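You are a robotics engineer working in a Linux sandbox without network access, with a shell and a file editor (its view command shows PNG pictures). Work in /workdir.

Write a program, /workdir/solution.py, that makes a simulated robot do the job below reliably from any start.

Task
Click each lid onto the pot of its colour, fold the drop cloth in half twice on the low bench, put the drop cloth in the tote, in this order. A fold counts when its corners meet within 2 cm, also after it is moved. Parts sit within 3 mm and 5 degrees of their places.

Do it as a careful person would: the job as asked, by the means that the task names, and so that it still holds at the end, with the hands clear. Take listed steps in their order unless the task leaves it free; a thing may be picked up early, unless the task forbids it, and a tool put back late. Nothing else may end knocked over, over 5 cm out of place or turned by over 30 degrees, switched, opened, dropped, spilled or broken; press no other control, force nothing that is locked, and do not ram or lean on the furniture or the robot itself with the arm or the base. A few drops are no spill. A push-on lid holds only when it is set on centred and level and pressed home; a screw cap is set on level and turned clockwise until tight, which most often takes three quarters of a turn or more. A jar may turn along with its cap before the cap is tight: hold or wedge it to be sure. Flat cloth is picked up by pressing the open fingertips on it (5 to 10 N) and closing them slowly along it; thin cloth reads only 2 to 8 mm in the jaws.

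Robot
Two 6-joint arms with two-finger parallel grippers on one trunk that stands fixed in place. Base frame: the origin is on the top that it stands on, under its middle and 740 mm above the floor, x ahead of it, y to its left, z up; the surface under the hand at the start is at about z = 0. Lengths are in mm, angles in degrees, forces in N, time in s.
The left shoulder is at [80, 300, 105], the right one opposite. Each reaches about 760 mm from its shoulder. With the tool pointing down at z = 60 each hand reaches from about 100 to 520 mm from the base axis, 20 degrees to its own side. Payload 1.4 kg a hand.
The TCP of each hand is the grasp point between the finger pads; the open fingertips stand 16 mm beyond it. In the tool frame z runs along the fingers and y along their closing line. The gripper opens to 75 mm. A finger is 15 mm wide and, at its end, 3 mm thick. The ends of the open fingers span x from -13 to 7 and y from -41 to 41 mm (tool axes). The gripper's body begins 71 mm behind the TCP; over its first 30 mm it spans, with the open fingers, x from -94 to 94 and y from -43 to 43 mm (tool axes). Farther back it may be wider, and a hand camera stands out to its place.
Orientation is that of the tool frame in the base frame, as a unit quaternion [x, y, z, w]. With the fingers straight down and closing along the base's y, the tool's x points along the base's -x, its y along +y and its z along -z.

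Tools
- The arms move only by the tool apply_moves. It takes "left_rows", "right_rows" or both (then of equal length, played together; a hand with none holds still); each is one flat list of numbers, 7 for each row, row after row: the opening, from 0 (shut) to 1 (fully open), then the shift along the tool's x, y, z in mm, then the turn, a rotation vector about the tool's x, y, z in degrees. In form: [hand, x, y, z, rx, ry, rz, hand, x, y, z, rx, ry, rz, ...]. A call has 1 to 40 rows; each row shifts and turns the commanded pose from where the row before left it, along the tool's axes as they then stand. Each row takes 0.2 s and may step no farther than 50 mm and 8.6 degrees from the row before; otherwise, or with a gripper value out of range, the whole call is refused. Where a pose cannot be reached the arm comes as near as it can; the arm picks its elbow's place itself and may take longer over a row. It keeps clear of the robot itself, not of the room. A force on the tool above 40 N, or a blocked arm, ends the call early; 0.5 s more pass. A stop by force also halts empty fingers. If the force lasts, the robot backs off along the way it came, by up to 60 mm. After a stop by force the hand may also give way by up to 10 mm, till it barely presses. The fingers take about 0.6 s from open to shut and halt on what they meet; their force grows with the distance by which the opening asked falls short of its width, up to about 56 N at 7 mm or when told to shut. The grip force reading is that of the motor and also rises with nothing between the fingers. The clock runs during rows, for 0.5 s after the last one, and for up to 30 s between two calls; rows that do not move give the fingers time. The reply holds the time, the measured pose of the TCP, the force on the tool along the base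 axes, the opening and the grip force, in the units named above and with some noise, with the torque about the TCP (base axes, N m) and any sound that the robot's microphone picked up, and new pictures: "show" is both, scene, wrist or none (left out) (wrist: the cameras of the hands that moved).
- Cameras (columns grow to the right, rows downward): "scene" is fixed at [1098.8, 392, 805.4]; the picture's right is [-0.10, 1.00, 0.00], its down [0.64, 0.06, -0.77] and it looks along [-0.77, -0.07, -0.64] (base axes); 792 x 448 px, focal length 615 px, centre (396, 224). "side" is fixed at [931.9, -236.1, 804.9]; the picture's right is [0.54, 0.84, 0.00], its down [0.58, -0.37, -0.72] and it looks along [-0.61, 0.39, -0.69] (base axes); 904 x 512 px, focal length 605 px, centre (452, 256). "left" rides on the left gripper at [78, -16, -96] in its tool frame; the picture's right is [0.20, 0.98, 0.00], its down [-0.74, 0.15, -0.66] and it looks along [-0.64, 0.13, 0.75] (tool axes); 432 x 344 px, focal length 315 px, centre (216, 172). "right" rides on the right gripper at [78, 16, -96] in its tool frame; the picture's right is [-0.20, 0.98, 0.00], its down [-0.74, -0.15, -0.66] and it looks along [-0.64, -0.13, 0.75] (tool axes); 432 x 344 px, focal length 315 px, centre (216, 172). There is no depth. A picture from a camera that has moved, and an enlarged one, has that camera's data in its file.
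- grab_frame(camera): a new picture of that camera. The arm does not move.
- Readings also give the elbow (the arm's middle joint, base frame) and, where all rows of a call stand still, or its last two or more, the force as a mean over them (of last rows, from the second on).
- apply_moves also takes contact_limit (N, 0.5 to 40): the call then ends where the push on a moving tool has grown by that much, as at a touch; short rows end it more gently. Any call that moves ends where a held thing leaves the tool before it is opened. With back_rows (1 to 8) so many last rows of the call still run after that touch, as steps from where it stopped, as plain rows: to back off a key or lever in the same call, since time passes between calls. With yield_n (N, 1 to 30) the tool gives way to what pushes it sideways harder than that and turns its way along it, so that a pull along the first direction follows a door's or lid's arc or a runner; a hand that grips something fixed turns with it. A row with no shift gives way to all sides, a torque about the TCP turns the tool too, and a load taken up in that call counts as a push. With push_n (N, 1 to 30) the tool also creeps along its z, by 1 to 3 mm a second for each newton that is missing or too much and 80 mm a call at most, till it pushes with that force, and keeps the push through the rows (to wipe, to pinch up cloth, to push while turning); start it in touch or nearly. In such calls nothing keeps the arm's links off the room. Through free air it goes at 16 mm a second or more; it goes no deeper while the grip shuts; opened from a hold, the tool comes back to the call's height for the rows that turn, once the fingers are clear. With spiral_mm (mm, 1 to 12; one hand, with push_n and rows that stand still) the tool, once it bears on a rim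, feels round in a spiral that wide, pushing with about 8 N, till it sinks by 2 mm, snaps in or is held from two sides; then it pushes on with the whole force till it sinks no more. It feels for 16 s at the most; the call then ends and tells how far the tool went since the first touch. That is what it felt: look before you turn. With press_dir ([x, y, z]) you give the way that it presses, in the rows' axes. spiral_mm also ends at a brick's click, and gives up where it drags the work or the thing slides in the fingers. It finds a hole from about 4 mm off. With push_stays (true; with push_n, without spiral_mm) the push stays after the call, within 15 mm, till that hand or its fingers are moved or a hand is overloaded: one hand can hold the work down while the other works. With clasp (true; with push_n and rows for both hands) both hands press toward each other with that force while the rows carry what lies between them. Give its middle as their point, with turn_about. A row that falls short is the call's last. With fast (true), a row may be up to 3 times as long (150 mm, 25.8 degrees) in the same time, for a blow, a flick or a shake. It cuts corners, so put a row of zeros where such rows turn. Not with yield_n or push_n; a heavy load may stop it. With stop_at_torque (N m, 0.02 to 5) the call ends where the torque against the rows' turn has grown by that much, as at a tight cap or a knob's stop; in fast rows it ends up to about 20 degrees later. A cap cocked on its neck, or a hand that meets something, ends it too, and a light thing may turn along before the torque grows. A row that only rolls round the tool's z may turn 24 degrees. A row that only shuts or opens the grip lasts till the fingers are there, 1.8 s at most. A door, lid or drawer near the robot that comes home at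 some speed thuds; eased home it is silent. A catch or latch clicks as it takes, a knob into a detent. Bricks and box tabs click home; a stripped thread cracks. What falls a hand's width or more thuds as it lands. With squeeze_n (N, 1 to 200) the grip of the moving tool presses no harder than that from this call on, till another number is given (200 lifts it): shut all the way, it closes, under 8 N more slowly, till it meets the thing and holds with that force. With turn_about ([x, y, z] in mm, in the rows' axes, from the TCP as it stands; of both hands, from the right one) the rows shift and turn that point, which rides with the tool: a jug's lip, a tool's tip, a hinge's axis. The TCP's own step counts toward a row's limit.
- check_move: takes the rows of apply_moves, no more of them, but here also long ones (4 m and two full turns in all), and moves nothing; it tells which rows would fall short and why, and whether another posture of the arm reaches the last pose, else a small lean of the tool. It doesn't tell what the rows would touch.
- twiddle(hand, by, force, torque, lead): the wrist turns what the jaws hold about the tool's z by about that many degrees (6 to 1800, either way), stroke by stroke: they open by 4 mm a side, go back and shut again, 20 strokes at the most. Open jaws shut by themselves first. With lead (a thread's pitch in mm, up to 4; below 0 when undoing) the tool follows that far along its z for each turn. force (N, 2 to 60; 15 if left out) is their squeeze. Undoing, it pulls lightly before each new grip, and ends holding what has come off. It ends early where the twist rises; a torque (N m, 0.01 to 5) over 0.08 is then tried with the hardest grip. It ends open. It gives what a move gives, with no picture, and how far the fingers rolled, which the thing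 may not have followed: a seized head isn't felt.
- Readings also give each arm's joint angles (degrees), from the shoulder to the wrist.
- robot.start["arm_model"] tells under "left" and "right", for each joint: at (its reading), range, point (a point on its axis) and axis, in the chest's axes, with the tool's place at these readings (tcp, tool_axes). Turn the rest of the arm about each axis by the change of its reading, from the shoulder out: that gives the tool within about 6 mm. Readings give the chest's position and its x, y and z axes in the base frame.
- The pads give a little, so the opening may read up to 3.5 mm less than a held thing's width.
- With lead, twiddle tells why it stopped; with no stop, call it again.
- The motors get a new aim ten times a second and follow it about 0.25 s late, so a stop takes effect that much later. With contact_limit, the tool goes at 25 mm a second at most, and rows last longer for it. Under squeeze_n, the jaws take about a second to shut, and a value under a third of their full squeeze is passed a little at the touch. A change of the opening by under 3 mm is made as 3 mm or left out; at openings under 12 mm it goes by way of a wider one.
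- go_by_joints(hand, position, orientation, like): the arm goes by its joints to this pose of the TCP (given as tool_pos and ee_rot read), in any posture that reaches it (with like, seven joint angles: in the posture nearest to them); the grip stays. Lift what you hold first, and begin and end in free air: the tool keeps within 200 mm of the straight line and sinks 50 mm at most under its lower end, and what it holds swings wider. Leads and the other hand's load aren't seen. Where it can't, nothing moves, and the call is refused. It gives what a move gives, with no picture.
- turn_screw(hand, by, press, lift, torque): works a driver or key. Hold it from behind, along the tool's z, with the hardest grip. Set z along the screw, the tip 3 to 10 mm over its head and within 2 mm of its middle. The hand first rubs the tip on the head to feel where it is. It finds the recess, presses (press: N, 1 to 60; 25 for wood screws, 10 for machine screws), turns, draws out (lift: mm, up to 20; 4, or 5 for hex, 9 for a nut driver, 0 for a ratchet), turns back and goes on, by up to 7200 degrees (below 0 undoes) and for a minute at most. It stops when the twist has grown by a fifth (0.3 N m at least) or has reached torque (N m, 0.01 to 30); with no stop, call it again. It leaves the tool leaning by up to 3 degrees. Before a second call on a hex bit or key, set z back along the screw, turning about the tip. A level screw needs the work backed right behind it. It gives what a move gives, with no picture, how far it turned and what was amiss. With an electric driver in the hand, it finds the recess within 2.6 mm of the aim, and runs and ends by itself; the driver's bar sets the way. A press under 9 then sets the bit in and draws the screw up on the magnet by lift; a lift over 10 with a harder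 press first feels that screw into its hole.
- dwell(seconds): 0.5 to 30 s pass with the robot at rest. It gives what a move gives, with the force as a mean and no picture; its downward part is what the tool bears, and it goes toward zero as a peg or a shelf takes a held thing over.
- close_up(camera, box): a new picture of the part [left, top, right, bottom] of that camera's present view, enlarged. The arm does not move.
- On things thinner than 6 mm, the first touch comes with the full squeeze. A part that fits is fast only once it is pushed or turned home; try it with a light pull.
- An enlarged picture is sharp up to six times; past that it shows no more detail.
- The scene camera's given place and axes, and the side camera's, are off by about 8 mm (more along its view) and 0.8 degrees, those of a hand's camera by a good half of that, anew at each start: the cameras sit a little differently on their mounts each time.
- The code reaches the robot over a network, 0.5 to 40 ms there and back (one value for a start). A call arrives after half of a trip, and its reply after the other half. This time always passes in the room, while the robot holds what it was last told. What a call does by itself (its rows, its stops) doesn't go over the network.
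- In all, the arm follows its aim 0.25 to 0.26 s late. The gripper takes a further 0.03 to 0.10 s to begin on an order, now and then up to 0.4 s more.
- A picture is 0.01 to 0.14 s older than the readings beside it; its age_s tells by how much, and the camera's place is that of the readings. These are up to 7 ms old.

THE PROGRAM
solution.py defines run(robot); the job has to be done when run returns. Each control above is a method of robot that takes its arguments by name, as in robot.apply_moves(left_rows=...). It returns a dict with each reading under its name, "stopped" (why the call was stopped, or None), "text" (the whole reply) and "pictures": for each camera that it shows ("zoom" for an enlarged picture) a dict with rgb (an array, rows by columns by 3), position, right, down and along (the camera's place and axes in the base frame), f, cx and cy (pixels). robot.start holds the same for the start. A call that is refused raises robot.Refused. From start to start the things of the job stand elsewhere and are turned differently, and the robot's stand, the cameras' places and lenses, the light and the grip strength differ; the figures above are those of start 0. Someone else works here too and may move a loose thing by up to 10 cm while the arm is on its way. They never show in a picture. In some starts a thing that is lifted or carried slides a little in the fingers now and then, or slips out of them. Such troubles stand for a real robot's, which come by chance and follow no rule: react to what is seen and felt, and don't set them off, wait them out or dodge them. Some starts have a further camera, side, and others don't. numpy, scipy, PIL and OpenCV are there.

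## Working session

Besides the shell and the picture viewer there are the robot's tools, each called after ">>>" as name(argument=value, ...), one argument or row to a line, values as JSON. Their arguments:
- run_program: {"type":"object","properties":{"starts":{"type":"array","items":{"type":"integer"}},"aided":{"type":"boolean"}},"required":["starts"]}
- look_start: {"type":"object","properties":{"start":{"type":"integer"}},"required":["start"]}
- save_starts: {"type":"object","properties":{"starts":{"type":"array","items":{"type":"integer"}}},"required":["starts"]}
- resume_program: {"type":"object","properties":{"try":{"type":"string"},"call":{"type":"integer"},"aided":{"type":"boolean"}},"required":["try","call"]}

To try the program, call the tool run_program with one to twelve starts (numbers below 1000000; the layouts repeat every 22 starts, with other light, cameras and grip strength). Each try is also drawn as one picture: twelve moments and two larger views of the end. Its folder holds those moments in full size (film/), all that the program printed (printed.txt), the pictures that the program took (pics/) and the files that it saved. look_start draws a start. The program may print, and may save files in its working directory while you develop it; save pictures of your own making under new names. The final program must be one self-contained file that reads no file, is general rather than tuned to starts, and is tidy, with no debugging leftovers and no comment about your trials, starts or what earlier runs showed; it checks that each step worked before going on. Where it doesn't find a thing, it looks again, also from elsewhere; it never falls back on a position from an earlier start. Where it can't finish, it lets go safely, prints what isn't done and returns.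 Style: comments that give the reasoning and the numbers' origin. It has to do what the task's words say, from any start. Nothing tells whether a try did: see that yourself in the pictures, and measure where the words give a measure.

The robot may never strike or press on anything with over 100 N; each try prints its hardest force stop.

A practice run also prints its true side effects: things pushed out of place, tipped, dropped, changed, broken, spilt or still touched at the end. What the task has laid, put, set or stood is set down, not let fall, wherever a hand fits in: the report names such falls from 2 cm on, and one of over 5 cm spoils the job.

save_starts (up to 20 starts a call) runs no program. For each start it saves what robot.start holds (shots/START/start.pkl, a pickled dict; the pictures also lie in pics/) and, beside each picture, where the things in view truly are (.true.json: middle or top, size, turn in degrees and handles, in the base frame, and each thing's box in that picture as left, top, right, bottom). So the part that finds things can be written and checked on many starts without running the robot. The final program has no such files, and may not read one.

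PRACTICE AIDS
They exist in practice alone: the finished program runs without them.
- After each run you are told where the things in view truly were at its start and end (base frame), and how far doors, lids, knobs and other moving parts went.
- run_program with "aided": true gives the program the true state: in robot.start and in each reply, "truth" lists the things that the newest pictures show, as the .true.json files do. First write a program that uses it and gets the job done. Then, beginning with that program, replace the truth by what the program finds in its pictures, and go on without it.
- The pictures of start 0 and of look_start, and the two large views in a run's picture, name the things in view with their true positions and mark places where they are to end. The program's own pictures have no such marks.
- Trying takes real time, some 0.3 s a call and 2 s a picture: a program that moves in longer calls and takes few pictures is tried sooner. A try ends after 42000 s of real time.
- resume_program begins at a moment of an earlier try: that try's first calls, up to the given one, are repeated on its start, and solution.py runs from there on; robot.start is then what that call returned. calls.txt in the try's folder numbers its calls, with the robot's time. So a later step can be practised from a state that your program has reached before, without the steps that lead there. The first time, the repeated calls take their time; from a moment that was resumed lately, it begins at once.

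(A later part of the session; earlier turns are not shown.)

View /workdir/view/a.png

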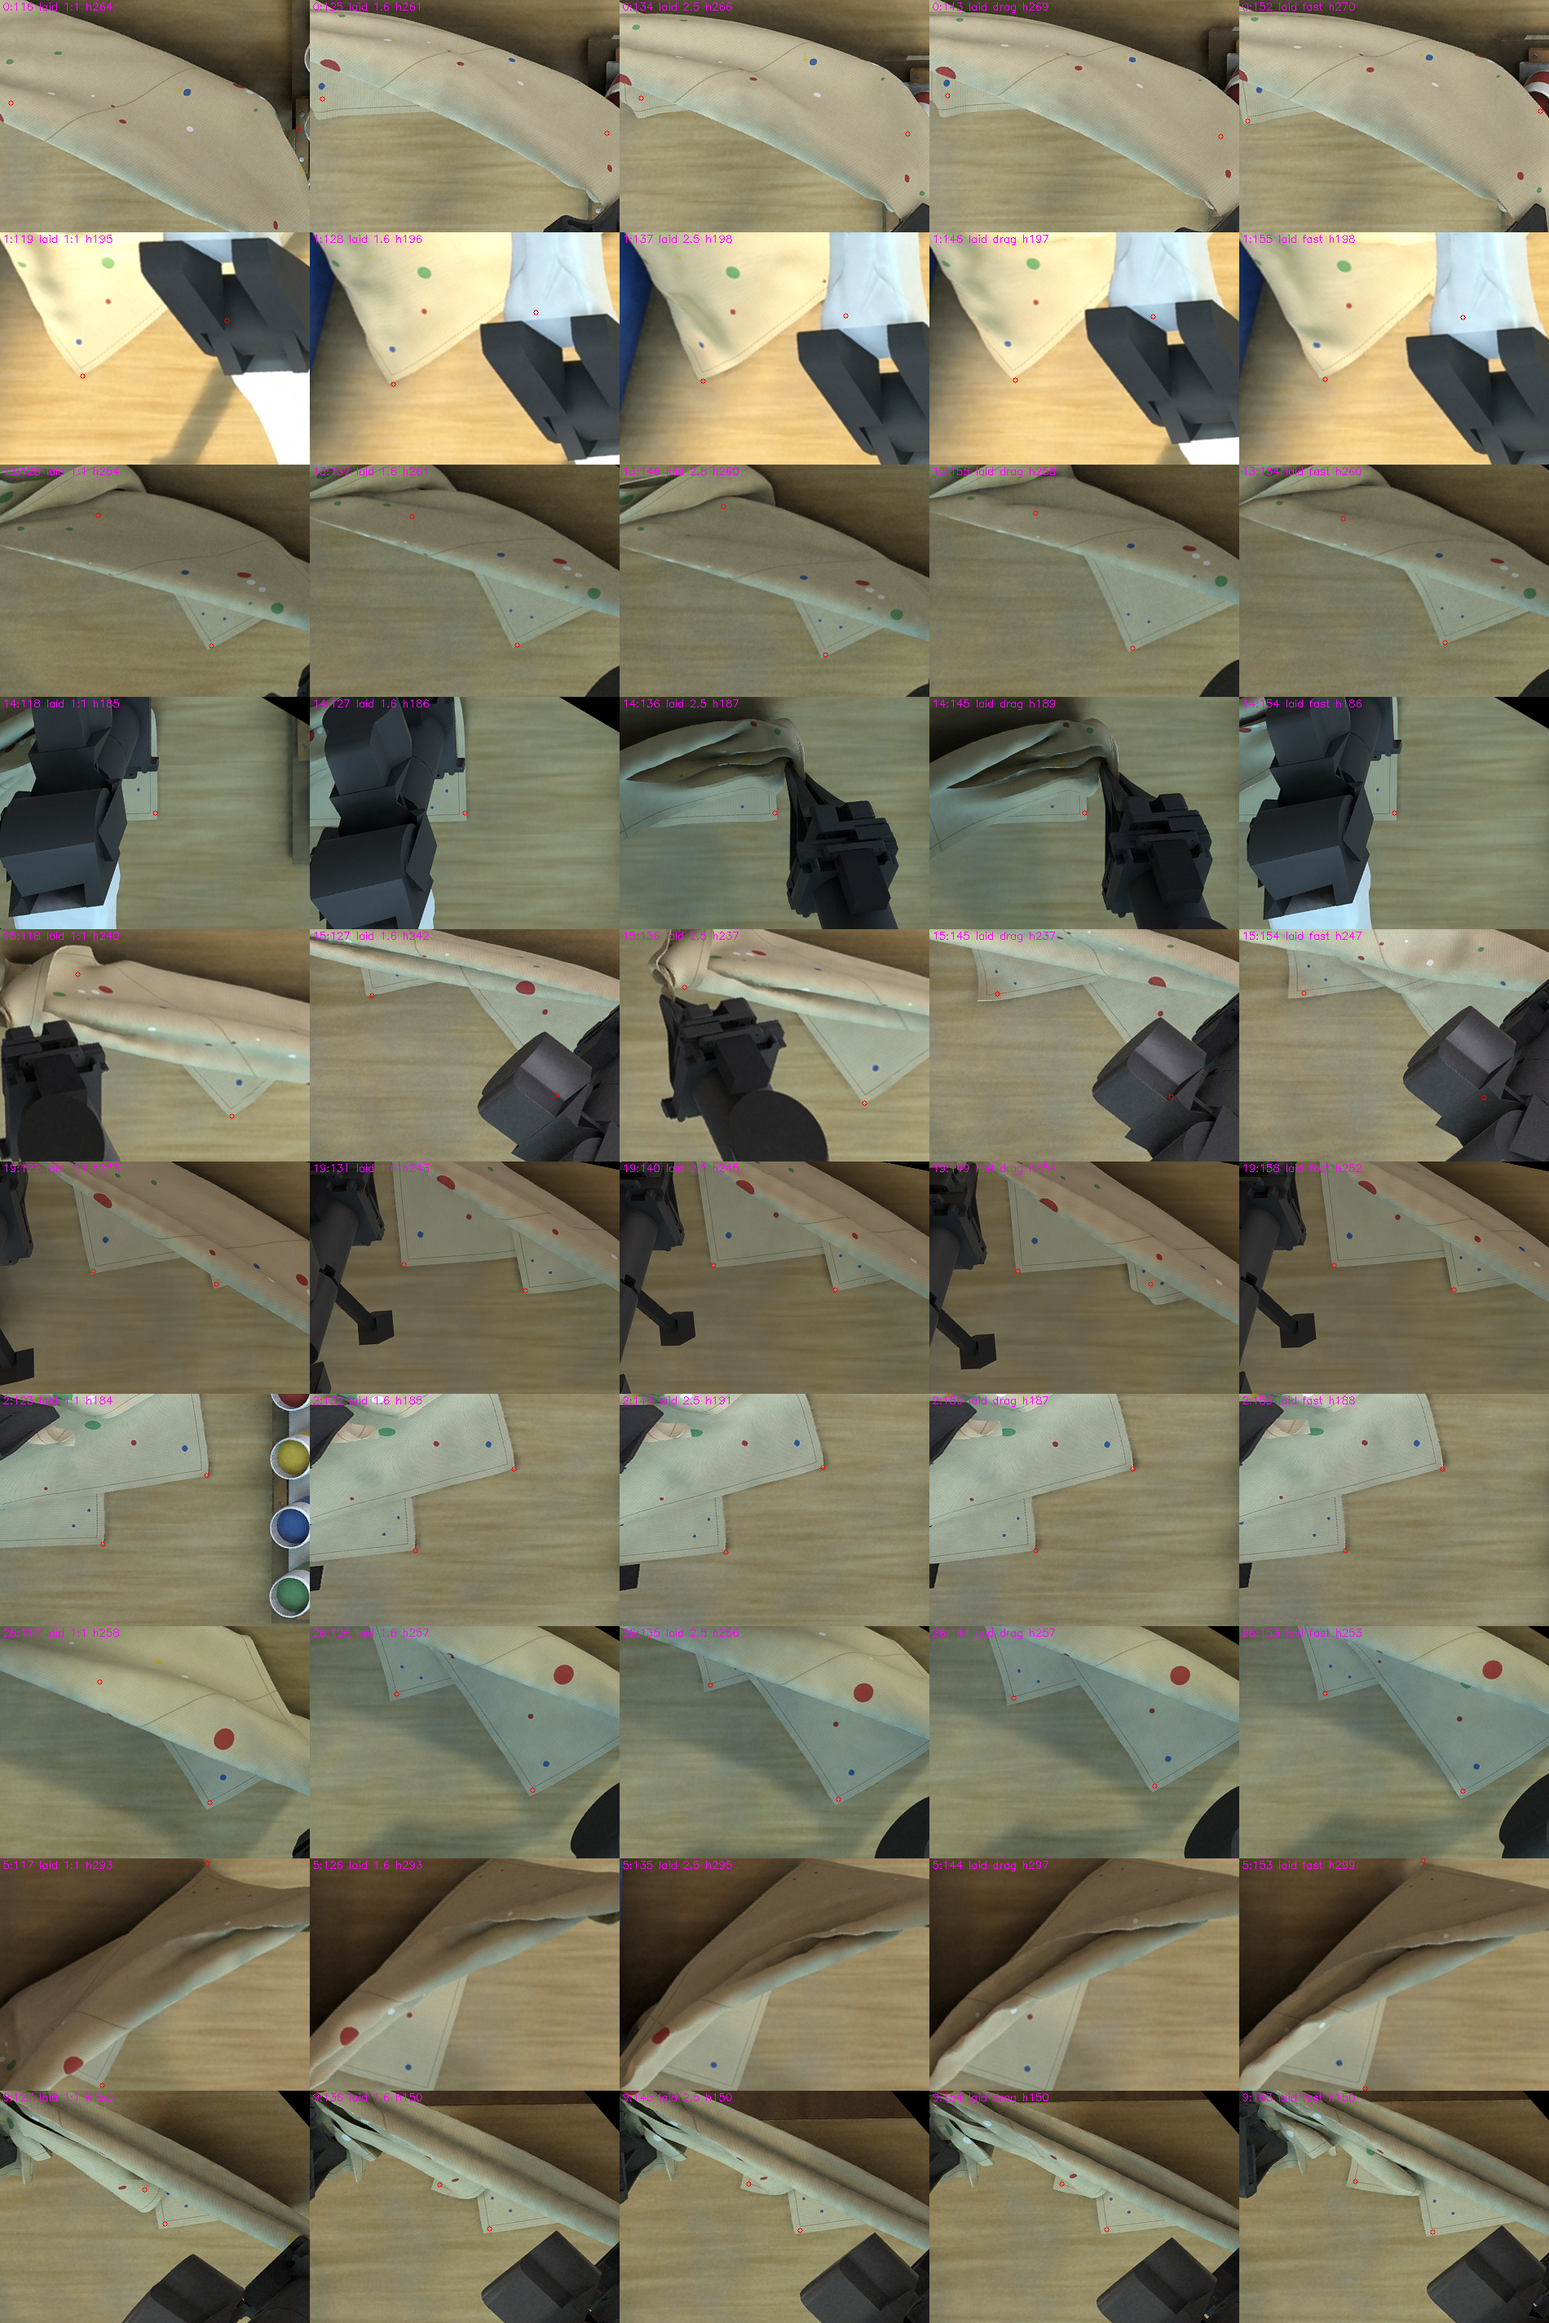

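```bash
cd /workdir/dev && grep -n "close \[\]" /workdir/runs/04[23]_*/notes.txt | cut -c15-80; python3 at.py 042 'close \[\]' 5; grep -E "^(25[0-9]|26[0-9]|27[0-5]):" /workdir/runs/042_start5/notes.txt | cut -c1-220 | grep -E "pinch|pressed|shut|##|TROUBLE|!"
```

```text
042_start14/notes.txt:83:193: close []
042_start2/notes.txt:2:62: close []
042_start5/notes.txt:252:423: close []
042_start5/notes.txt:254:429: close []
4
250: shut [-1.6 -1.7 -0.7] 2.40 8.60
256: pinch right Corner([ 418.1 -361.9] in 80 angle 94 straight 1.00 hems [5.4 6.7]) yaw 82.39 lean 10.00
260: pressed [-1.9  0.6 -3.2] [-0.4, -0.2, 8.6] level 0.59
262: shut [ 2.9  0.6 -3. ] 3.40 8.40
264: ## edge t=472 [[590, -129, 46], [424, 29, 13], [235, -77, 16], [409, -349, 4]] sides [231 216 323 287] [('l', 2, 16, 2.2, 'N'), ('r', 3, 16, 3.4, 'N')]
265:    ! 473.40 stopped in row 4 (right hand): the held thing left the tool; the commanded pose is now the measured one ['stopped in row 4 (right hand): the held thing left the tool; the commanded pose is now the measur
267: TROUBLE the cloth was not carried through: stopped in row 4 (right hand): the held thing left the tool; the commanded pose is now the measured one
269: ## trouble t=475 [[589, -129, 46], [421, 26, 13], [232, -71, 67], [392, -366, 8]] sides [230 219 340 310] [('l', 2, 15, 2.2, 'N'), ('r', 3, 57, 0.0, 'N')]
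```

View /workdir/view/a.png

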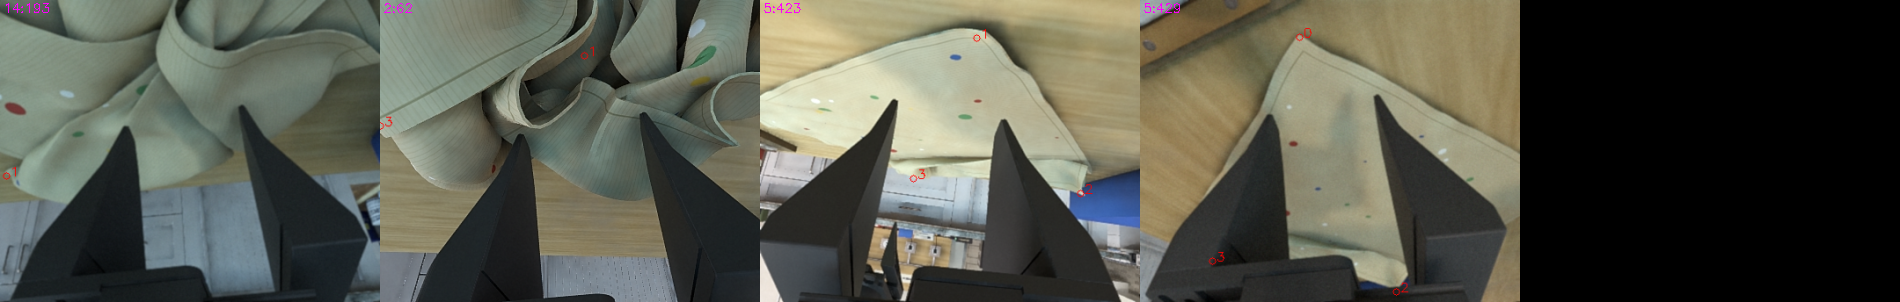

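```bash
cd /workdir/dev && cat pl.py | head -20; cat > lw.py <<'EOF'
from kept import *
import re
from lib import *
from pl import state
import time
res={}
for run in ['042_start5','042_start14','042_start1','042_start15','042_start26','042_start0']:
    m=state(run,lib.Folder);S=shots(run+'/..'+'/'+run) if 0 else [s for s in shots(run) if s.name.split(':')[0]==run.replace('_start','/')]
    calls={int(l.split(':')[0]) for l in open('/workdir/runs/%s/notes.txt'%run) if re.match(r'\d+: (close|lower)',l)}
    for s in S:
        if not s.hand or s.call not in calls or s.corners is None: continue
        c=[p for p in s.corners if p[2]<12 and s.shows(p) and norm(p-s.place)<230]
        if not c: continue
        p=min(c,key=lambda p:norm(p-s.place));out=[]
        for pc in (30,15,8):
            lib.PC=pc
            ch=Chart(s,at_height(p,0),80,m.room,0.75);cs=ch.corners(p,20,0,np.pi)
            out.append('%s %.2f'%('F' if cs and cs[0].flat else 's' if cs and cs[0].square else '-' if cs else '0',ch.cloth[ch.seen].mean()))
        print(s.name,out)
EOF
sed -i 's/np.percentile(self.pale\[self.seen\], 30)/np.percentile(self.pale[self.seen], PC)/' lib.py; python3 lw.py 2>&1 | awk '{printf "%s | ", $0; if (NR%3==0) print ""}'
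```

```text
# planners on saved states
import sys,pickle,glob,time,numpy as np
import lib
np.set_printoptions(precision=0,suppress=True,linewidth=170)
def state(pat,kind,name='state'):
    class U(pickle.Unpickler):
        def persistent_load(s,n): return None if n=='robot' else getattr(lib,n)
    d=U(open(glob.glob('/workdir/runs/%s/%s.pkl'%(pat,name))[0],'rb')).load()
    m=kind.__new__(kind);m.__dict__.update(d);m.__dict__.setdefault('lid_side',np.array([0,-1.,0]));m.things=m.bodies
    return m
if __name__=='__main__':
  for st in (1,5,11,15,16,18,31):
    m=state('035_start%d'%st,lib.Spreader);print(st,m.board_pose[0],m.middle,m.near.name);t=time.time()
    for f in (lambda:m.plan_tail(m.near,m.far,530),lambda:m.plan_tail(m.far,m.near,560),m.plan_flaps):
        try: f()
        except lib.Trouble as e: print(e)
    print(time.time()-t)
042/5:151 ['F 0.43', 'F 0.43', 'F 0.43'] | 042/5:206 ['F 0.45', 'F 0.45', 'F 0.45'] | 042/5:245 ['F 0.46', 'F 0.46', 'F 0.46'] | 
042/5:256 ['F 0.45', 'F 0.45', 'F 0.45'] | 042/5:369 ['F 0.39', 'F 0.39', 'F 0.39'] | 042/5:423 ['F 0.49', 'F 0.49', 'F 0.49'] | 
042/5:429 ['0 0.59', '0 0.59', '0 0.59'] | 042/14:124 ['F 0.37', 'F 0.37', 'F 0.37'] | 042/14:253 ['F 0.37', 'F 0.37', 'F 0.37'] | 
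042/14:292 ['F 0.36', 'F 0.36', 'F 0.36'] | 042/14:303 ['F 0.35', 'F 0.35', 'F 0.35'] | 042/14:324 ['F 0.46', 'F 0.46', 'F 0.46'] | 
042/14:327 ['F 0.35', 'F 0.36', 'F 0.36'] | 042/14:330 ['s 0.27', 's 0.28', 's 0.28'] | 042/14:333 ['s 0.30', 's 0.31', 's 0.31'] | 
042/14:345 ['F 0.45', 'F 0.45', 'F 0.45'] | 042/14:348 ['F 0.34', 'F 0.34', 'F 0.34'] | 042/14:351 ['F 0.33', 'F 0.33', 'F 0.33'] | 
042/14:354 ['- 0.34', '- 0.34', '- 0.34'] | 042/14:366 ['F 0.47', 'F 0.47', 'F 0.47'] | 042/14:369 ['F 0.35', 'F 0.35', 'F 0.35'] | 
042/14:372 ['s 0.32', 's 0.32', 's 0.32'] | 042/14:375 ['- 0.32', '- 0.32', '- 0.32'] | 042/1:272 ['F 0.36', 'F 0.36', 'F 0.36'] | 
042/1:380 ['F 0.43', 'F 0.43', 'F 0.43'] | 042/1:408 ['- 0.45', '- 0.45', '- 0.46'] | 042/15:161 ['F 0.39', 'F 0.39', 'F 0.39'] | 
042/15:215 ['F 0.46', 'F 0.46', 'F 0.46'] | 042/15:302 ['F 0.35', 'F 0.35', 'F 0.35'] | 042/15:388 ['F 0.44', 'F 0.45', 'F 0.45'] | 
042/15:527 ['0 0.47', '0 0.47', '0 0.47'] | 042/15:557 ['F 0.43', 'F 0.43', 'F 0.43'] | 042/15:602 ['F 0.39', 'F 0.39', 'F 0.39'] | 
042/26:65 ['F 0.37', 'F 0.37', 'F 0.37'] | 042/26:119 ['F 0.43', 'F 0.43', 'F 0.43'] | 042/26:163 ['F 0.32', 'F 0.32', 'F 0.32'] | 
042/26:226 ['F 0.41', 'F 0.41', 'F 0.41'] | 042/26:309 ['F 0.36', 'F 0.36', 'F 0.36'] | 042/26:354 ['F 0.31', 'F 0.31', 'F 0.31'] | 
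042/26:405 ['F 0.43', 'F 0.43', 'F 0.43'] | 042/26:434 ['F 0.37', 'F 0.38', 'F 0.38'] | 042/0:61 ['F 0.43', 'F 0.43', 'F 0.44'] | 
042/0:113 ['F 0.40', 'F 0.40', 'F 0.40'] | 042/0:157 ['F 0.33', 'F 0.33', 'F 0.33'] | 
```

```bash
cd /workdir/dev && grep -E "^(41[0-9]|42[0-9]):" /workdir/runs/042_start5/notes.txt | grep -E "corners|close|edge" | cut -c1-260; cat > lw.py <<'EOF'
from kept import *
from lib import *
from pl import state
lib.PC=30
m=state('042_start5',lib.Folder);ims=[]
for s in shots('042_start5'):
    if s.hand and s.call in (420,423,426,429):
        p=min(s.corners,key=lambda p:norm(p-s.place));ch=Chart(s,at_height(p,0),80,m.room,0.75);print(s.call,p,s.place,m.room(p))
        for a in (ch.light/3-.8,ch.pale*2+.3,ch.cloth*.7+.3*ch.seen): ims.append(cv2.cvtColor((np.clip(a,0,1)*255).astype(np.uint8)[::-1,::-1].copy(),cv2.COLOR_GRAY2RGB))
sheet(ims,6,'/workdir/view/a.png')
EOF
python3 lw.py
```

```text
417: corners left [220.4 -88.9   0. ] [Corner([231.4 -96.3] in -11 angle 98 straight 0.93 hems [ 4.1 -0.2])]
420: corners left [ 268.7 -101.8    0. ] [Corner([228.2 -94.8] in -11 angle 97 straight 1.00 hems [4.9 0.8])]
423: close []
426: corners right [ 385.4 -374.6    0. ] [Corner([ 424.7 -378.9] in 79 angle 100 straight 0.96 hems [1.9 2.4])]
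429: close []
420 [229. -90.  11.] [150.  72. 229.] 176.67333315986545
423 [229. -90.  11.] [114. -91.  97.] 176.67333315986545
426 [229. -90.  11.] [ 192. -300.  224.] 176.67333315986545
429 [ 425. -380.    1.] [ 387. -448.  147.] 20.214725331588227
```

View /workdir/view/a.png

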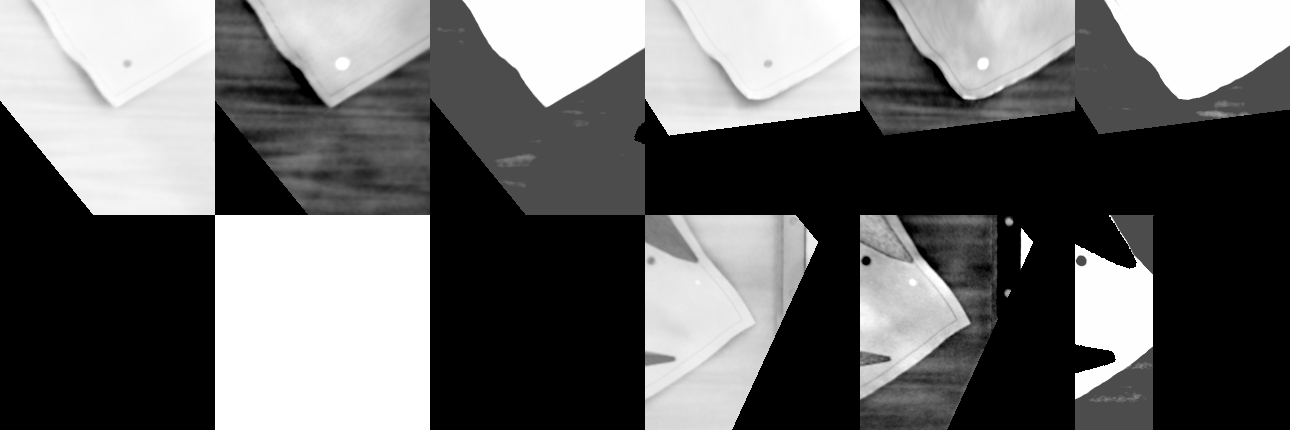

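```bash
cd /workdir/dev && cat > lw.py <<'EOF'
import glob,re,numpy as np,json
np.set_printoptions(precision=0,suppress=True)
for f in sorted(glob.glob('/workdir/runs/043_*/notes.txt')):
    hang=None;out=[]
    for l in open(f):
        m=re.search(r'(# hang|## laid (\S+) h\d+) t=\S+ (\[\[.*?\]\]) (\[\[.*\]\])',l)
        if not m: continue
        c,t=np.array(json.loads(m[3]),float),np.array(json.loads(m[4]),float)
        if not m[2]: hang=c,t;continue
        c0,t0=hang;d=(t-t0).mean(0)[:2];a=d/np.linalg.norm(d);k=c0[:,2].argmin()
        s=t0[0,:2]-t0[1,:2];s/=np.linalg.norm(s)
        if m[2] in('1.6','1:1'): out.append('%s: hang off %d land %d (hands %d) across %d'%(m[2],(c0[k,:2]-t0.mean(0)[:2])@a,(c[k,:2]-t0.mean(0)[:2])@a,np.linalg.norm(d),(c[k,:2]-c0[k,:2])@s))
    print(f.split('/')[-2],out)
EOF
python3 lw.py
```

```text
043_start0 ['1:1: hang off 23 land 59 (hands 145) across 2', '1.6: hang off 33 land 121 (hands 245) across 17']
043_start1 ['1:1: hang off -12 land 2 (hands 149) across -2', '1.6: hang off -12 land 104 (hands 249) across 6']
043_start13 ['1:1: hang off 17 land 9 (hands 143) across -6', '1.6: hang off 25 land 97 (hands 245) across 5']
043_start14 ['1:1: hang off 12 land 24 (hands 149) across 14', '1.6: hang off 22 land 109 (hands 245) across 19']
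043_start15 ['1:1: hang off 8 land 29 (hands 145) across -2', '1.6: hang off 4 land 98 (hands 244) across 8']
043_start19 ['1:1: hang off -2 land 15 (hands 146) across 5', '1.6: hang off 2 land 99 (hands 246) across 18']
043_start2 ['1:1: hang off 21 land 37 (hands 144) across -12', '1.6: hang off 21 land 149 (hands 246) across -16']
043_start26 ['1:1: hang off 1 land 4 (hands 148) across 11', '1.6: hang off 6 land 65 (hands 246) across 3']
043_start5 ['1:1: hang off -18 land 1 (hands 148) across -10', '1.6: hang off -4 land 68 (hands 247) across -39']
043_start9 ['1:1: hang off 22 land 94 (hands 149) across -4', '1.6: hang off 35 land 189 (hands 247) across -1']
```

```bash
cd /workdir && python3 - <<'EOF'
from sub import *
sub('f_hands.py','''        points = at_height(points, 0)
        # The board is 310 by 170 mm, and the bench goes on for 80 mm beyond its end.
        middle, yaw = self.board_pose
        gaps = [box_distance(points, middle, yaw, [155, 85, 999]),''','''        # The board is 310 by 170 mm, and the bench goes on for 80 mm beyond its end. What stands
        # on the board keeps 15 mm from its edge.
        middle, yaw = self.board_pose
        above, points = points[..., 2] > 25, at_height(points, 0)
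        gaps = [box_distance(points, middle, yaw, [155, 85, 999]) + 15 * above,''')
sub('h_spread.py','''# Cloth lies down flat where the hands go ahead as far as they sink: (ahead, up) from the place
# where they would just let a flap touch the bench.
FLAP_WAY = ((-55, 45), (145, -150))
''','''# A hanging corner tucks itself under unless it is dragged from its first touch: the hands go
# 1.6 times as far ahead as they sink. These are the ends of their way: ahead of where the corner
# comes to lie, and up from where it just touches the bench.
FLAP_WAY = ((-100, 32), (125, -108))
GENTLY = (3, 6)  # easing out over a whole swing of the cloth leaves it hanging still
ALOFT = 540.0  # held this high, a long edge hangs clear of the pots
''')
between('h_spread.py','class Hold:','class Frames:','''class Hold:
    """How a hand has pinched a corner, relative to the corner's bisector. A pinch cannot turn
    over, so only one of the corner's edges can run to the other hand without a twist. The hold
    is fit if that one is known to be the short edge."""

    def __init__(self, arm, corner):
        self.neat, self.fit = corner.flat, False
        self.inset = (arm.tip - corner.place) @ turn(2, corner.inward) * [1, 1, 0]
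        self.yaw = wrap(yaw_of(arm.pose[1]) - corner.inward)
        self.setbacks = 0


''')
sub('h_spread.py','''        return (self.origin + ahead * along(self.yaw)
                + across * self.side * along(self.yaw + np.pi / 2) + up * UP)''','''        ahead, across, up = (np.asarray(length)[..., None] for length in (ahead, across, up))
        return (self.origin + ahead * along(self.yaw)
                + across * self.side * along(self.yaw + np.pi / 2) + up * UP)''')
between('h_spread.py','    def regroup(','    # -- the cloth as it lies','''    def regroup(self):
        """After a setback the better hold, if it is a true corner, gets one more attempt."""
        for arm in self.arms:
            if arm.opening < 0.4:
                arm.hold = None
        holders = [arm for arm in (self.near, self.far) if arm.hold]
        for arm in sorted(holders, key=lambda arm: (arm.hold.fit, arm.hold.neat)):
            arm.hold.setbacks += 1
            if self.other(arm).hold or not arm.hold.neat or arm.hold.setbacks > 2:
                self.put_down(arm)

''')
sub('h_spread.py','''        holder.hold.roll = 0.0
''','')
sub('h_spread.py','''self.carry({holder: [frame(-70, 0, length + 20)]}, rest=5)''','''self.carry({holder: [frame(-70, 0, length + 20)]}, rest=8)''')
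sub('h_spread.py','''        # Between the arms, ahead enough for both to be at ease, and so high that the cloth
        # hangs clear of the pots.
        frame = Frames(np.array([380.0, near.side * (250 - least) / 3, 540]), 0.0, near.side)''','''        # Between the arms, and ahead enough for both to be at ease.
        frame = Frames(np.array([380, near.side * (250 - least) / 3, ALOFT]), 0.0, near.side)''')
sub('h_spread.py','tool_axes(heading(goal - arm.base) + arm.hold.roll)','tool_axes(heading(goal - arm.base))')
sub('f_hands.py','''        highs = highs @ turn(2, -arm.hold.roll if arm.hold else 0.0)
''','')
between('h_spread.py','    def plan_flap(',None,'''    def plan_flap(self, taker, holds, inward):
        """The origin is where the corner comes to lie; inward is its bisector in the frame."""
        def lying(f):
            clear = sum(shortfall(self.room(f(*at)), wanted, least) for at, wanted, least in (
                ((-90, 0), 40, 5), ((0, 0), 90, 45), ((80, -70), 40, -10), ((80, 70), 40, -10)))
            # Where it hangs at first, the cloth has to keep off the trunk and the arms' feet.
            line = np.linspace(*(across for across, _ in holds.values()), 3)
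            return (clear + sum(shortfall(f(FLAP_WAY[0][0], at)[:, 0], 190, 110) for at in line)) / 8

        def holding(f):
            return sum(self.strain_aloft(arm, f(ahead, across, max(up + rise, 50)))
                       for arm, (across, up) in holds.items() for ahead, rise in FLAP_WAY
                       ) + shortfall(-norm(f(0) - at_height(taker.base, 0)), -460, -580) / 12

        def taking(f):
            return sum(self.strain_at_bench(taker, f(*at), f.yaw + f.side * inward)[0]
                       for at in ((-30, 0), (45, 40), (45, -40))) / 3

        return cheapest(self.frames(np.arange(-40, 41, 10)), lying, holding, taking)

    def way_to_rest(self, arm, frame, across):
        """Lays the hand's end of the cloth down beyond the flap, if need be on pots or tote."""
        ahead, share, up = grid(np.arange(120, 301, 20), [1, 0.85, 0.7, 0.55], [50, 105, 140])
        places = frame(ahead, share * across, up)
        cost = (self.strain_aloft(arm, places) + up / 30 + 10 * (1 - share)
                + np.abs(ahead - 110 - 0.5 * arm.tip[2]) / 25
                + np.where(up < 100, shortfall(self.room(places), 60, 30) / 8, 0))
        place = places[cost.argmin()]
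        return [at_height(place, max(place[2], min(arm.tip[2], 105))), place]

    def regrip(self, taker, holds, inward, wanted):
        """Drags a hanging corner onto the bench, where it lies flat; one hand lets go and takes
        it. holds: how far across and up from that corner each hand is."""
        frame = self.plan_flap(taker, holds, inward)
        (back, high), (ahead, low) = FLAP_WAY
        above = np.clip(ALOFT - max(up for _, up in holds.values()), high, high + 50)
        self.carry({arm: [frame(back, across, up + above)] for arm, (across, up) in holds.items()},
                   speed=200, rest=2, ease=GENTLY)
        see(self, 'hang')
        self.carry({arm: [frame(back + 1, across, up + high), frame(ahead, across, max(up + low, 50))]
                    for arm, (across, up) in holds.items()}, speed=170)
        self.carry({arm: self.way_to_rest(arm, frame, across) for arm, (across, _) in holds.items()
                    if arm is taker or arm.tip[2] > 230})
        see(self, 'flaps')
        self.let_go([taker])
        toward = np.sign(holds[taker][0] - holds[self.other(taker)][0])
        places = [frame(10), frame(80, -70 * toward), frame(30, 110 * toward), frame(60, 210 * toward)]
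        corner = self.take_corner(taker, places, lambda corner: wanted(corner, frame),
                                  inset=18, spread=30)
        if not corner:
            raise Trouble("no corner of the cloth lies flat")
        note('landed', (corner.place - frame(0)) @ turn(2, frame.yaw), wanted(corner, frame))
        return wanted(corner, frame)

    def take_flap(self, taker, span, edge):
        """One hand takes the corner that a short edge joins to the other hand's. That edge hangs
        at right angles to a held long edge, else at the angle that the span leaves it. Raising
        the taker lifts the other corners off the bench, and brings the far hand nearer."""
        keeper, way = self.other(taker), 1 if taker is self.near else -1
        if edge and span < LONG + 10:
            angle, tilt, length = 90 * DEG, 20 * DEG, SHORT - 11
        else:
            angle = np.arccos(np.clip(SHORT / (span + 30), SHORT / DIAGONAL, 0.77))
            tilt, length = (8 if taker is self.near else 20) * DEG, SHORT - 25  # a round ridge
        holds = {keeper: length * np.array([-way * np.cos(angle - tilt), np.sin(angle - tilt)])}
        holds[taker] = holds[keeper] + max(span - 25, 230) * np.array([way * np.cos(tilt), np.sin(tilt)])
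        self.regrip(taker, holds, way * (angle - tilt - 45 * DEG), lambda corner, frame: (
            norm(corner.place - taker.dropped) > 110 and norm(corner.place - keeper.tip) < SHORT + 25))

    def take_lower_corner(self, taker, span):
        """A fit hand changes to the corner at the end of its long edge. Laid down, that one shows
        its other face, so the new hold is fit as well, and diagonal to the other hand's."""
        way = 1 if taker is self.far else -1
        holds = {taker: (0, LONG - 11), self.other(taker): (way * max(span - 15, 230), LONG - 11)}
        meant = self.regrip(taker, holds, way * 45 * DEG,
                            lambda corner, frame: norm(corner.place - frame(20)) < 130)
        taker.hold.fit = meant

    def take_short_edge(self):
        """From the cloth as it lies or is held to its hanging untwisted by a short edge. A hand
        that takes a short edge's other end is fit by that; the hand that waits is not changed."""
        far, near = self.far, self.near
        if not (far.hold or near.hold):
            self.take_any_end()
            see(self, 'end')
        least, fresh = 250, None
        if not (far.hold and near.hold):
            least = np.clip(self.take_tail(near if near.hold else far) - 130, 230, 450)
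            see(self, 'tail %d' % least)
        for _ in range(7):
            span = self.stretch(least)
            short = span < SHORT + 50
            if short and fresh:
                fresh.hold.fit = True
            see(self, 'span %d' % span)
            fit = [arm for arm in (near, far) if arm.hold.fit]
            if short and len(fit) == 2:
                return
            if short and fit:
                self.take_lower_corner(fit[0], span)
                fresh = None
            else:
                edge, fresh = fresh is not None, far if near.hold.fit else near
                self.take_flap(fresh, span, edge)
            least = np.clip(norm(near.tip - far.tip) - 50, 250, 420)
        raise Trouble("the cloth does not open out")
''')

# folding
sub('i_fold.py','''self.inward(arm, f) + yaw, 15, **options)''','''self.inward(arm, f) + yaw, **options)''')
sub('i_fold.py','''        self.carry_edge(frame, width, span, [(-30, hang + 25)], wishes=wishes, speed=180, rest=6)
        self.carry_edge(frame, width, span, [(0.3 * hang, 0.77 * hang), (0.64 * hang, 0.44 * hang)],
                        speed=130)''','''        self.carry_edge(frame, width, span, [(-50, hang + 18)], wishes=wishes, speed=180, rest=3,
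                        ease=GENTLY)
        see(self, 'hang')
        self.carry_edge(frame, width, span, [(80, hang - 62), (0.62 * hang, 0.44 * hang)], speed=160)''')
sub('i_fold.py','''((-30, length), (0.63 * length, 0.43 * length))''','''((-50, length), (0.61 * length, 0.43 * length))''')
between('i_fold.py','    def take_lower_edge(','    def find_lower_corners(','')
sub('i_fold.py','''            if len(found) == 2 and ahead < 30:
                return found
        return None
''','''            if len(found) == 2 and ahead < 30:
                break
        return found
''')
sub('i_fold.py','''alone=True, spread=15, **options)''','''alone=True, **options)''')
sub('i_fold.py','''        self.carry({arm: [arm.tip + 60 * UP] for arm in self.arms})
        for attempt in range(3):
            if attempt or not layered:''','''        for attempt in range(2):
            if attempt:''')
sub('i_fold.py','''            if lower:
                break
        else:
            raise Trouble("the cloth's lower edge does not lie flat")''','''            if len(lower) == 2:
                break
        else:
            # A hold that is twisted after all folds its side of the cloth over.
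            for arm in self.arms:
                arm.hold.fit &= arm in lower
            return None''')
between('i_fold.py','    def fold_twice(','    def fold_again(','''    def fold_once(self):
        far, near = self.far, self.near
        for _ in range(3):
            self.take_short_edge()
            save(self, 'short')
            frame = self.plan_fold(SHORT, LONG, [(near, 0, 0, 45, NARROW), (far, HALF_LONG, 0, 135, NARROW)])
            lower = self.fold(frame, SHORT, LONG)
            if lower:
                save(self, 'once')
                return lower
        raise Trouble("the cloth's lower edge does not lie flat")

''')
sub('i_fold.py','''    def plan_fold(self, width, length, next_pinches, yaws=(0, 0), **options):''','''    def plan_fold(self, width, length, next_pinches, **options):''')
sub('i_fold.py','''self.inward(arm, f) + yaw, **options)[0]
                       for (arm, across), yaw in zip(ends.items(), yaws) for ahead in (0, 50)) / 2''','''self.inward(arm, f) + arm.hold.yaw, **options)[0]
                       for arm, across in ends.items() for ahead in (0, 40)) / 2''')
sub('i_fold.py','''        frame = self.plan_fold(width, SHORT, [(self.stower, 0, width, -45, ANY_WAY)],
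                               (far.hold.yaw, near.hold.yaw), **NARROW)
        lower = self.fold(frame, width, SHORT, layered=True)
''','''        frame = self.plan_fold(width, SHORT, [(self.stower, 0, width, -45, ANY_WAY)], **NARROW)
        self.carry({arm: [arm.tip + 60 * UP] for arm in self.arms})
        lower = self.fold(frame, width, SHORT, layered=True)
        if not lower:
            raise Trouble("the folded cloth does not lie flat")
''')
s=open('exp/util.py').read().replace("'N' if a.hold.neat else 'r'","'F' if a.hold.fit else 'N' if a.hold.neat else 'r'")
open('exp/util.py','w').write(s)
EOF
sh mk.sh <<'EOF'
def main(robot):
    m=Folder(robot);m.survey();save(m)
    for k in range(6):
        try:
            m.stow(m.fold_again(m.fold_once()));break
        except Trouble as t:
            note('TROUBLE',t);see(m,'trouble')
            if m.reply['clock']>750 or os.path.exists('once.pkl'): break
            m.regroup()
EOF
cd dev && cat > pl3.py <<'EOF'
from pl import *
from lib import *
import types
for run in ['043_start0','043_start15','043_start19','043_start13','043_start1','043_start2']:
    m=state(run,lib.Folder);print('==',run,m.board_pose[0],m.tote.place)
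    def regrip(taker,holds,inward,wanted):
        try: f=m.plan_flap(taker,holds,inward)
        except Trouble as e: print('   FAIL',e);return
        out=[]
        for a,(ac,up) in holds.items():
            class A: pass
            tip=f(125,ac,max(up-108,50));T=type(a).tip;type(a).tip=property(lambda s:tip)
            out.append((a is taker,f(-100,ac,up+32),tip,m.way_to_rest(a,f,ac)[-1]));type(a).tip=T
        print('     ',[(int(t),*map(str,o)) for t,*o in out])
    m.regrip=regrip
    for a in m.arms: a.hold=types.SimpleNamespace(fit=0,yaw=0)
    for name,f in [('near diag',lambda:m.take_flap(m.near,560,False)),('near 430',lambda:m.take_flap(m.near,430,False)),('far diag',lambda:m.take_flap(m.far,560,False)),('near long',lambda:m.take_flap(m.near,445,True)),('far long',lambda:m.take_flap(m.far,445,True)),('near low',lambda:m.take_lower_corner(m.near,300)),('far low',lambda:m.take_lower_corner(m.far,300)),('fold',lambda:m.plan_fold(SHORT, LONG, [(m.near, 0, 0, 45, NARROW), (m.far, HALF_LONG, 0, 135, NARROW)]))]:
        print(name,end=' ');t=time.time()
        try: f()
        except Trouble as e: print('FAIL',e)
EOF
python3 pl3.py 2>&1 | sed -E 's/ +/ /g; s/cost ([0-9]+)\.[0-9]+/cost \1/; s/\.0+ cost/ cost/' | tr -d "'." | cut -c1-220
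```

```text
== 043_start0 [366 -34 0] [343 743 0]
near diag frame [330 187 0] -10 cost 3
 [(0, [196 1 257], [417 -38 117], [452 -44 105]), (1, [288 523 331], [509 484 191], [583 471 105])]
near 430 frame [370 187 0] -20 cost 2
 [(0, [192 -10 212], [403 -87 72], [417 -92 105]), (1, [329 367 268], [540 290 128], [536 291 50])]
far diag frame [330 167 0] -10 cost 17
 [(0, [275 429 209], [496 390 69], [511 387 50]), (1, [187 -66 392], [ 409 -105 252], [ 522 -125 105])]
near long frame [330 187 0] -20 cost 4
 [(0, [199 119 332], [410 42 192], [481 16 105]), (1, [334 489 475], [545 412 335], [691 359 105])]
far long frame [350 127 0] 40 cost 21
 [(0, [203 146 332], [376 291 192], [433 339 50]), (1, [ 457 -156 475], [629 -12 335], [687 37 105])]
near low frame [390 147 0] 10 cost 5
 [(1, [292 129 501], [513 169 361], [666 195 105]), (0, [ 341 -151 501], [ 563 -112 361], [735 -82 105])]
far low frame [310 167 0] -10 cost 16
 [(1, [212 184 501], [433 145 361], [566 122 105]), (0, [261 465 501], [483 426 361], [655 395 105])]
fold frame [210 167 0] -20 cost 26
== 043_start15 [367 -35 0] [415 687 -0]
near diag frame [350 181 0] 0 cost 2
 [(0, [250 -25 257], [475 -25 117], [510 -25 105]), (1, [250 505 331], [475 505 191], [550 505 105])]
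near 430 frame [370 201 0] -20 cost 2
 [(0, [192 4 212], [403 -73 72], [417 -78 105]), (1, [329 381 268], [540 304 128], [536 305 50])]
far diag frame [370 161 0] 0 cost 15
 [(0, [270 409 209], [495 409 69], [510 409 50]), (1, [270 -94 392], [495 -94 252], [610 -94 105])]
near long frame [330 181 0] -10 cost 4
 [(0, [213 91 332], [434 52 192], [508 39 105]), (1, [281 479 475], [503 440 335], [655 413 105])]
far long frame [370 141 0] 40 cost 17
 [(0, [223 160 332], [396 305 192], [453 353 50]), (1, [ 477 -142 475], [649 2 335], [707 51 105])]
near low frame [410 181 0] -10 cost 5
 [(1, [312 198 501], [533 159 361], [705 129 105]), (0, [262 -82 501], [ 484 -122 361], [ 656 -152 105])]
far low frame [290 161 0] -20 cost 13
 [(1, [196 195 501], [407 118 361], [572 58 105]), (0, [294 463 501], [505 386 361], [669 326 105])]
fold frame [170 181 0] -20 cost 20
== 043_start19 [ 364 -184 0] [398 556 -0]
near diag frame [390 118 0] 0 cost 3
 [(0, [290 -88 257], [515 -88 117], [550 -88 105]), (1, [290 442 331], [515 442 191], [590 442 105])]
near 430 frame [370 218 0] -20 cost 2
 [(0, [192 21 212], [403 -56 72], [399 -54 50]), (1, [329 398 268], [540 321 128], [592 302 105])]
far diag frame [430 -2 0] 10 cost 6
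 [(0, [288 225 209], [510 264 69], [525 267 50]), (1, [ 376 -270 392], [ 597 -231 252], [ 711 -211 105])]
near long frame [330 178 0] -20 cost 4
 [(0, [199 110 332], [410 33 192], [481 7 50]), (1, [334 481 475], [545 404 335], [691 351 105])]
far long frame [330 -2 0] 20 cost 4
 [(0, [199 66 332], [410 143 192], [481 169 50]), (1, [ 334 -304 475], [ 545 -228 335], [ 691 -175 105])]
near low frame [430 198 0] -29999999999999996 cost 5
 [(1, [343 248 501], [538 136 361], [690 48 105]), (0, [201 1 501], [ 396 -111 361], [ 547 -199 105])]
far low frame [290 58 0] -29999999999999996 cost 5
 [(1, [203 108 501], [398 -4 361], [550 -92 50]), (0, [346 355 501], [541 242 361], [692 155 105])]
fold frame [210 18 0] -20 cost 26
== 043_start13 [413 -83 0] [457 678 -0]
near diag frame [310 206 0] 0 cost 3
 [(0, [210 0 257], [435 0 117], [470 0 105]), (1, [210 530 331], [435 530 191], [510 482 50])]
near 430 frame [370 166 0] -20 cost 2
 [(0, [192 -31 212], [ 403 -108 72], [ 417 -113 105]), (1, [329 346 268], [540 269 128], [573 257 50])]
far diag frame [370 126 0] -10 cost 13
 [(0, [315 388 209], [536 349 69], [551 347 50]), (1, [ 227 -107 392], [ 449 -146 252], [ 562 -166 105])]
near long frame [330 146 0] -20 cost 4
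 [(0, [199 78 332], [410 1 192], [481 -24 105]), (1, [334 449 475], [545 372 335], [691 319 105])]
far long frame [330 86 0] 29999999999999996 cost 10
 [(0, [189 131 332], [384 243 192], [449 281 50]), (1, [ 386 -211 475], [581 -98 335], [715 -21 140])]
near low frame [450 266 0] -29999999999999996 cost 5
 [(1, [363 316 501], [558 204 361], [710 116 105]), (0, [221 70 501], [416 -43 361], [ 567 -130 105])]
far low frame [290 126 0] -20 cost 10
 [(1, [196 161 501], [407 84 361], [572 24 105]), (0, [294 428 501], [505 352 361], [669 292 105])]
fold frame [190 166 0] -29999999999999996 cost 18
== 043_start1 [ 464 -485 0] [487 262 0]
near diag frame [ 350 -155 0] 10 cost 3
 [(0, [216 31 257], [437 70 117], [472 76 50]), (1, [ 308 -491 331], [ 529 -452 191], [ 603 -439 105])]
near 430 frame [ 370 -175 0] 20 cost 2
 [(0, [192 23 212], [403 100 72], [399 98 50]), (1, [ 329 -354 268], [ 540 -277 128], [ 592 -258 50])]
far diag frame [430 45 0] -40 cost 5
 [(0, [194 -81 209], [ 366 -225 69], [ 378 -235 50]), (1, [517 305 392], [689 160 252], [777 86 140])]
near long frame [330 -75 0] 20 cost 4
 [(0, [199 -6 332], [410 71 192], [443 83 50]), (1, [ 334 -377 475], [ 545 -300 335], [ 634 -268 50])]
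far long frame [350 65 0] -40 cost 4
 [(0, [203 46 332], [376 -99 192], [ 433 -147 50]), (1, [457 348 475], [629 204 335], [702 143 105])]
near low frame [330 -35 0] -29999999999999996 cost 5
 [(1, [243 15 501], [438 -97 361], [ 572 -175 50]), (0, [386 262 501], [581 150 361], [711 25 105])]
far low frame [330 25 0] 20 cost 5
 [(1, [236 -9 501], [447 68 361], [612 128 105]), (0, [ 334 -277 501], [ 545 -200 361], [ 709 -140 105])]
fold frame [230 -95 0] 40 cost 12
== 043_start2 [ 466 -490 0] [468 245 -0]
near diag frame [ 330 -189 0] 0 cost 3
 [(0, [230 17 257], [455 17 117], [490 17 50]), (1, [ 230 -512 331], [ 455 -512 191], [ 530 -512 105])]
near 430 frame [ 350 -309 0] 10 cost 2
 [(0, [209 -83 212], [430 -44 72], [445 -42 50]), (1, [ 278 -478 268], [ 500 -439 128], [ 554 -430 105])]
far diag frame [410 31 0] -20 cost 5
 [(0, [ 231 -168 209], [ 443 -245 69], [ 457 -250 50]), (1, [403 305 392], [614 228 252], [704 195 105])]
near long frame [ 330 -109 0] 20 cost 4
 [(0, [199 -40 332], [410 37 192], [481 62 50]), (1, [ 334 -411 475], [ 545 -334 335], [ 634 -302 50])]
far long frame [330 11 0] -20 cost 4
 [(0, [199 -57 332], [ 410 -134 192], [ 481 -160 50]), (1, [334 314 475], [545 237 335], [691 184 105])]
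near low frame [ 370 -149 0] 0 cost 5
 [(1, [ 270 -149 501], [ 495 -149 361], [ 630 -149 50]), (0, [270 136 501], [495 136 361], [650 136 105])]
far low frame [310 -29 0] 29999999999999996 cost 5
 [(1, [223 -79 501], [418 34 361], [552 111 105]), (0, [ 366 -325 501], [ 561 -213 361], [ 695 -135 105])]
fold frame [250 -69 0] 29999999999999996 cost 11
```

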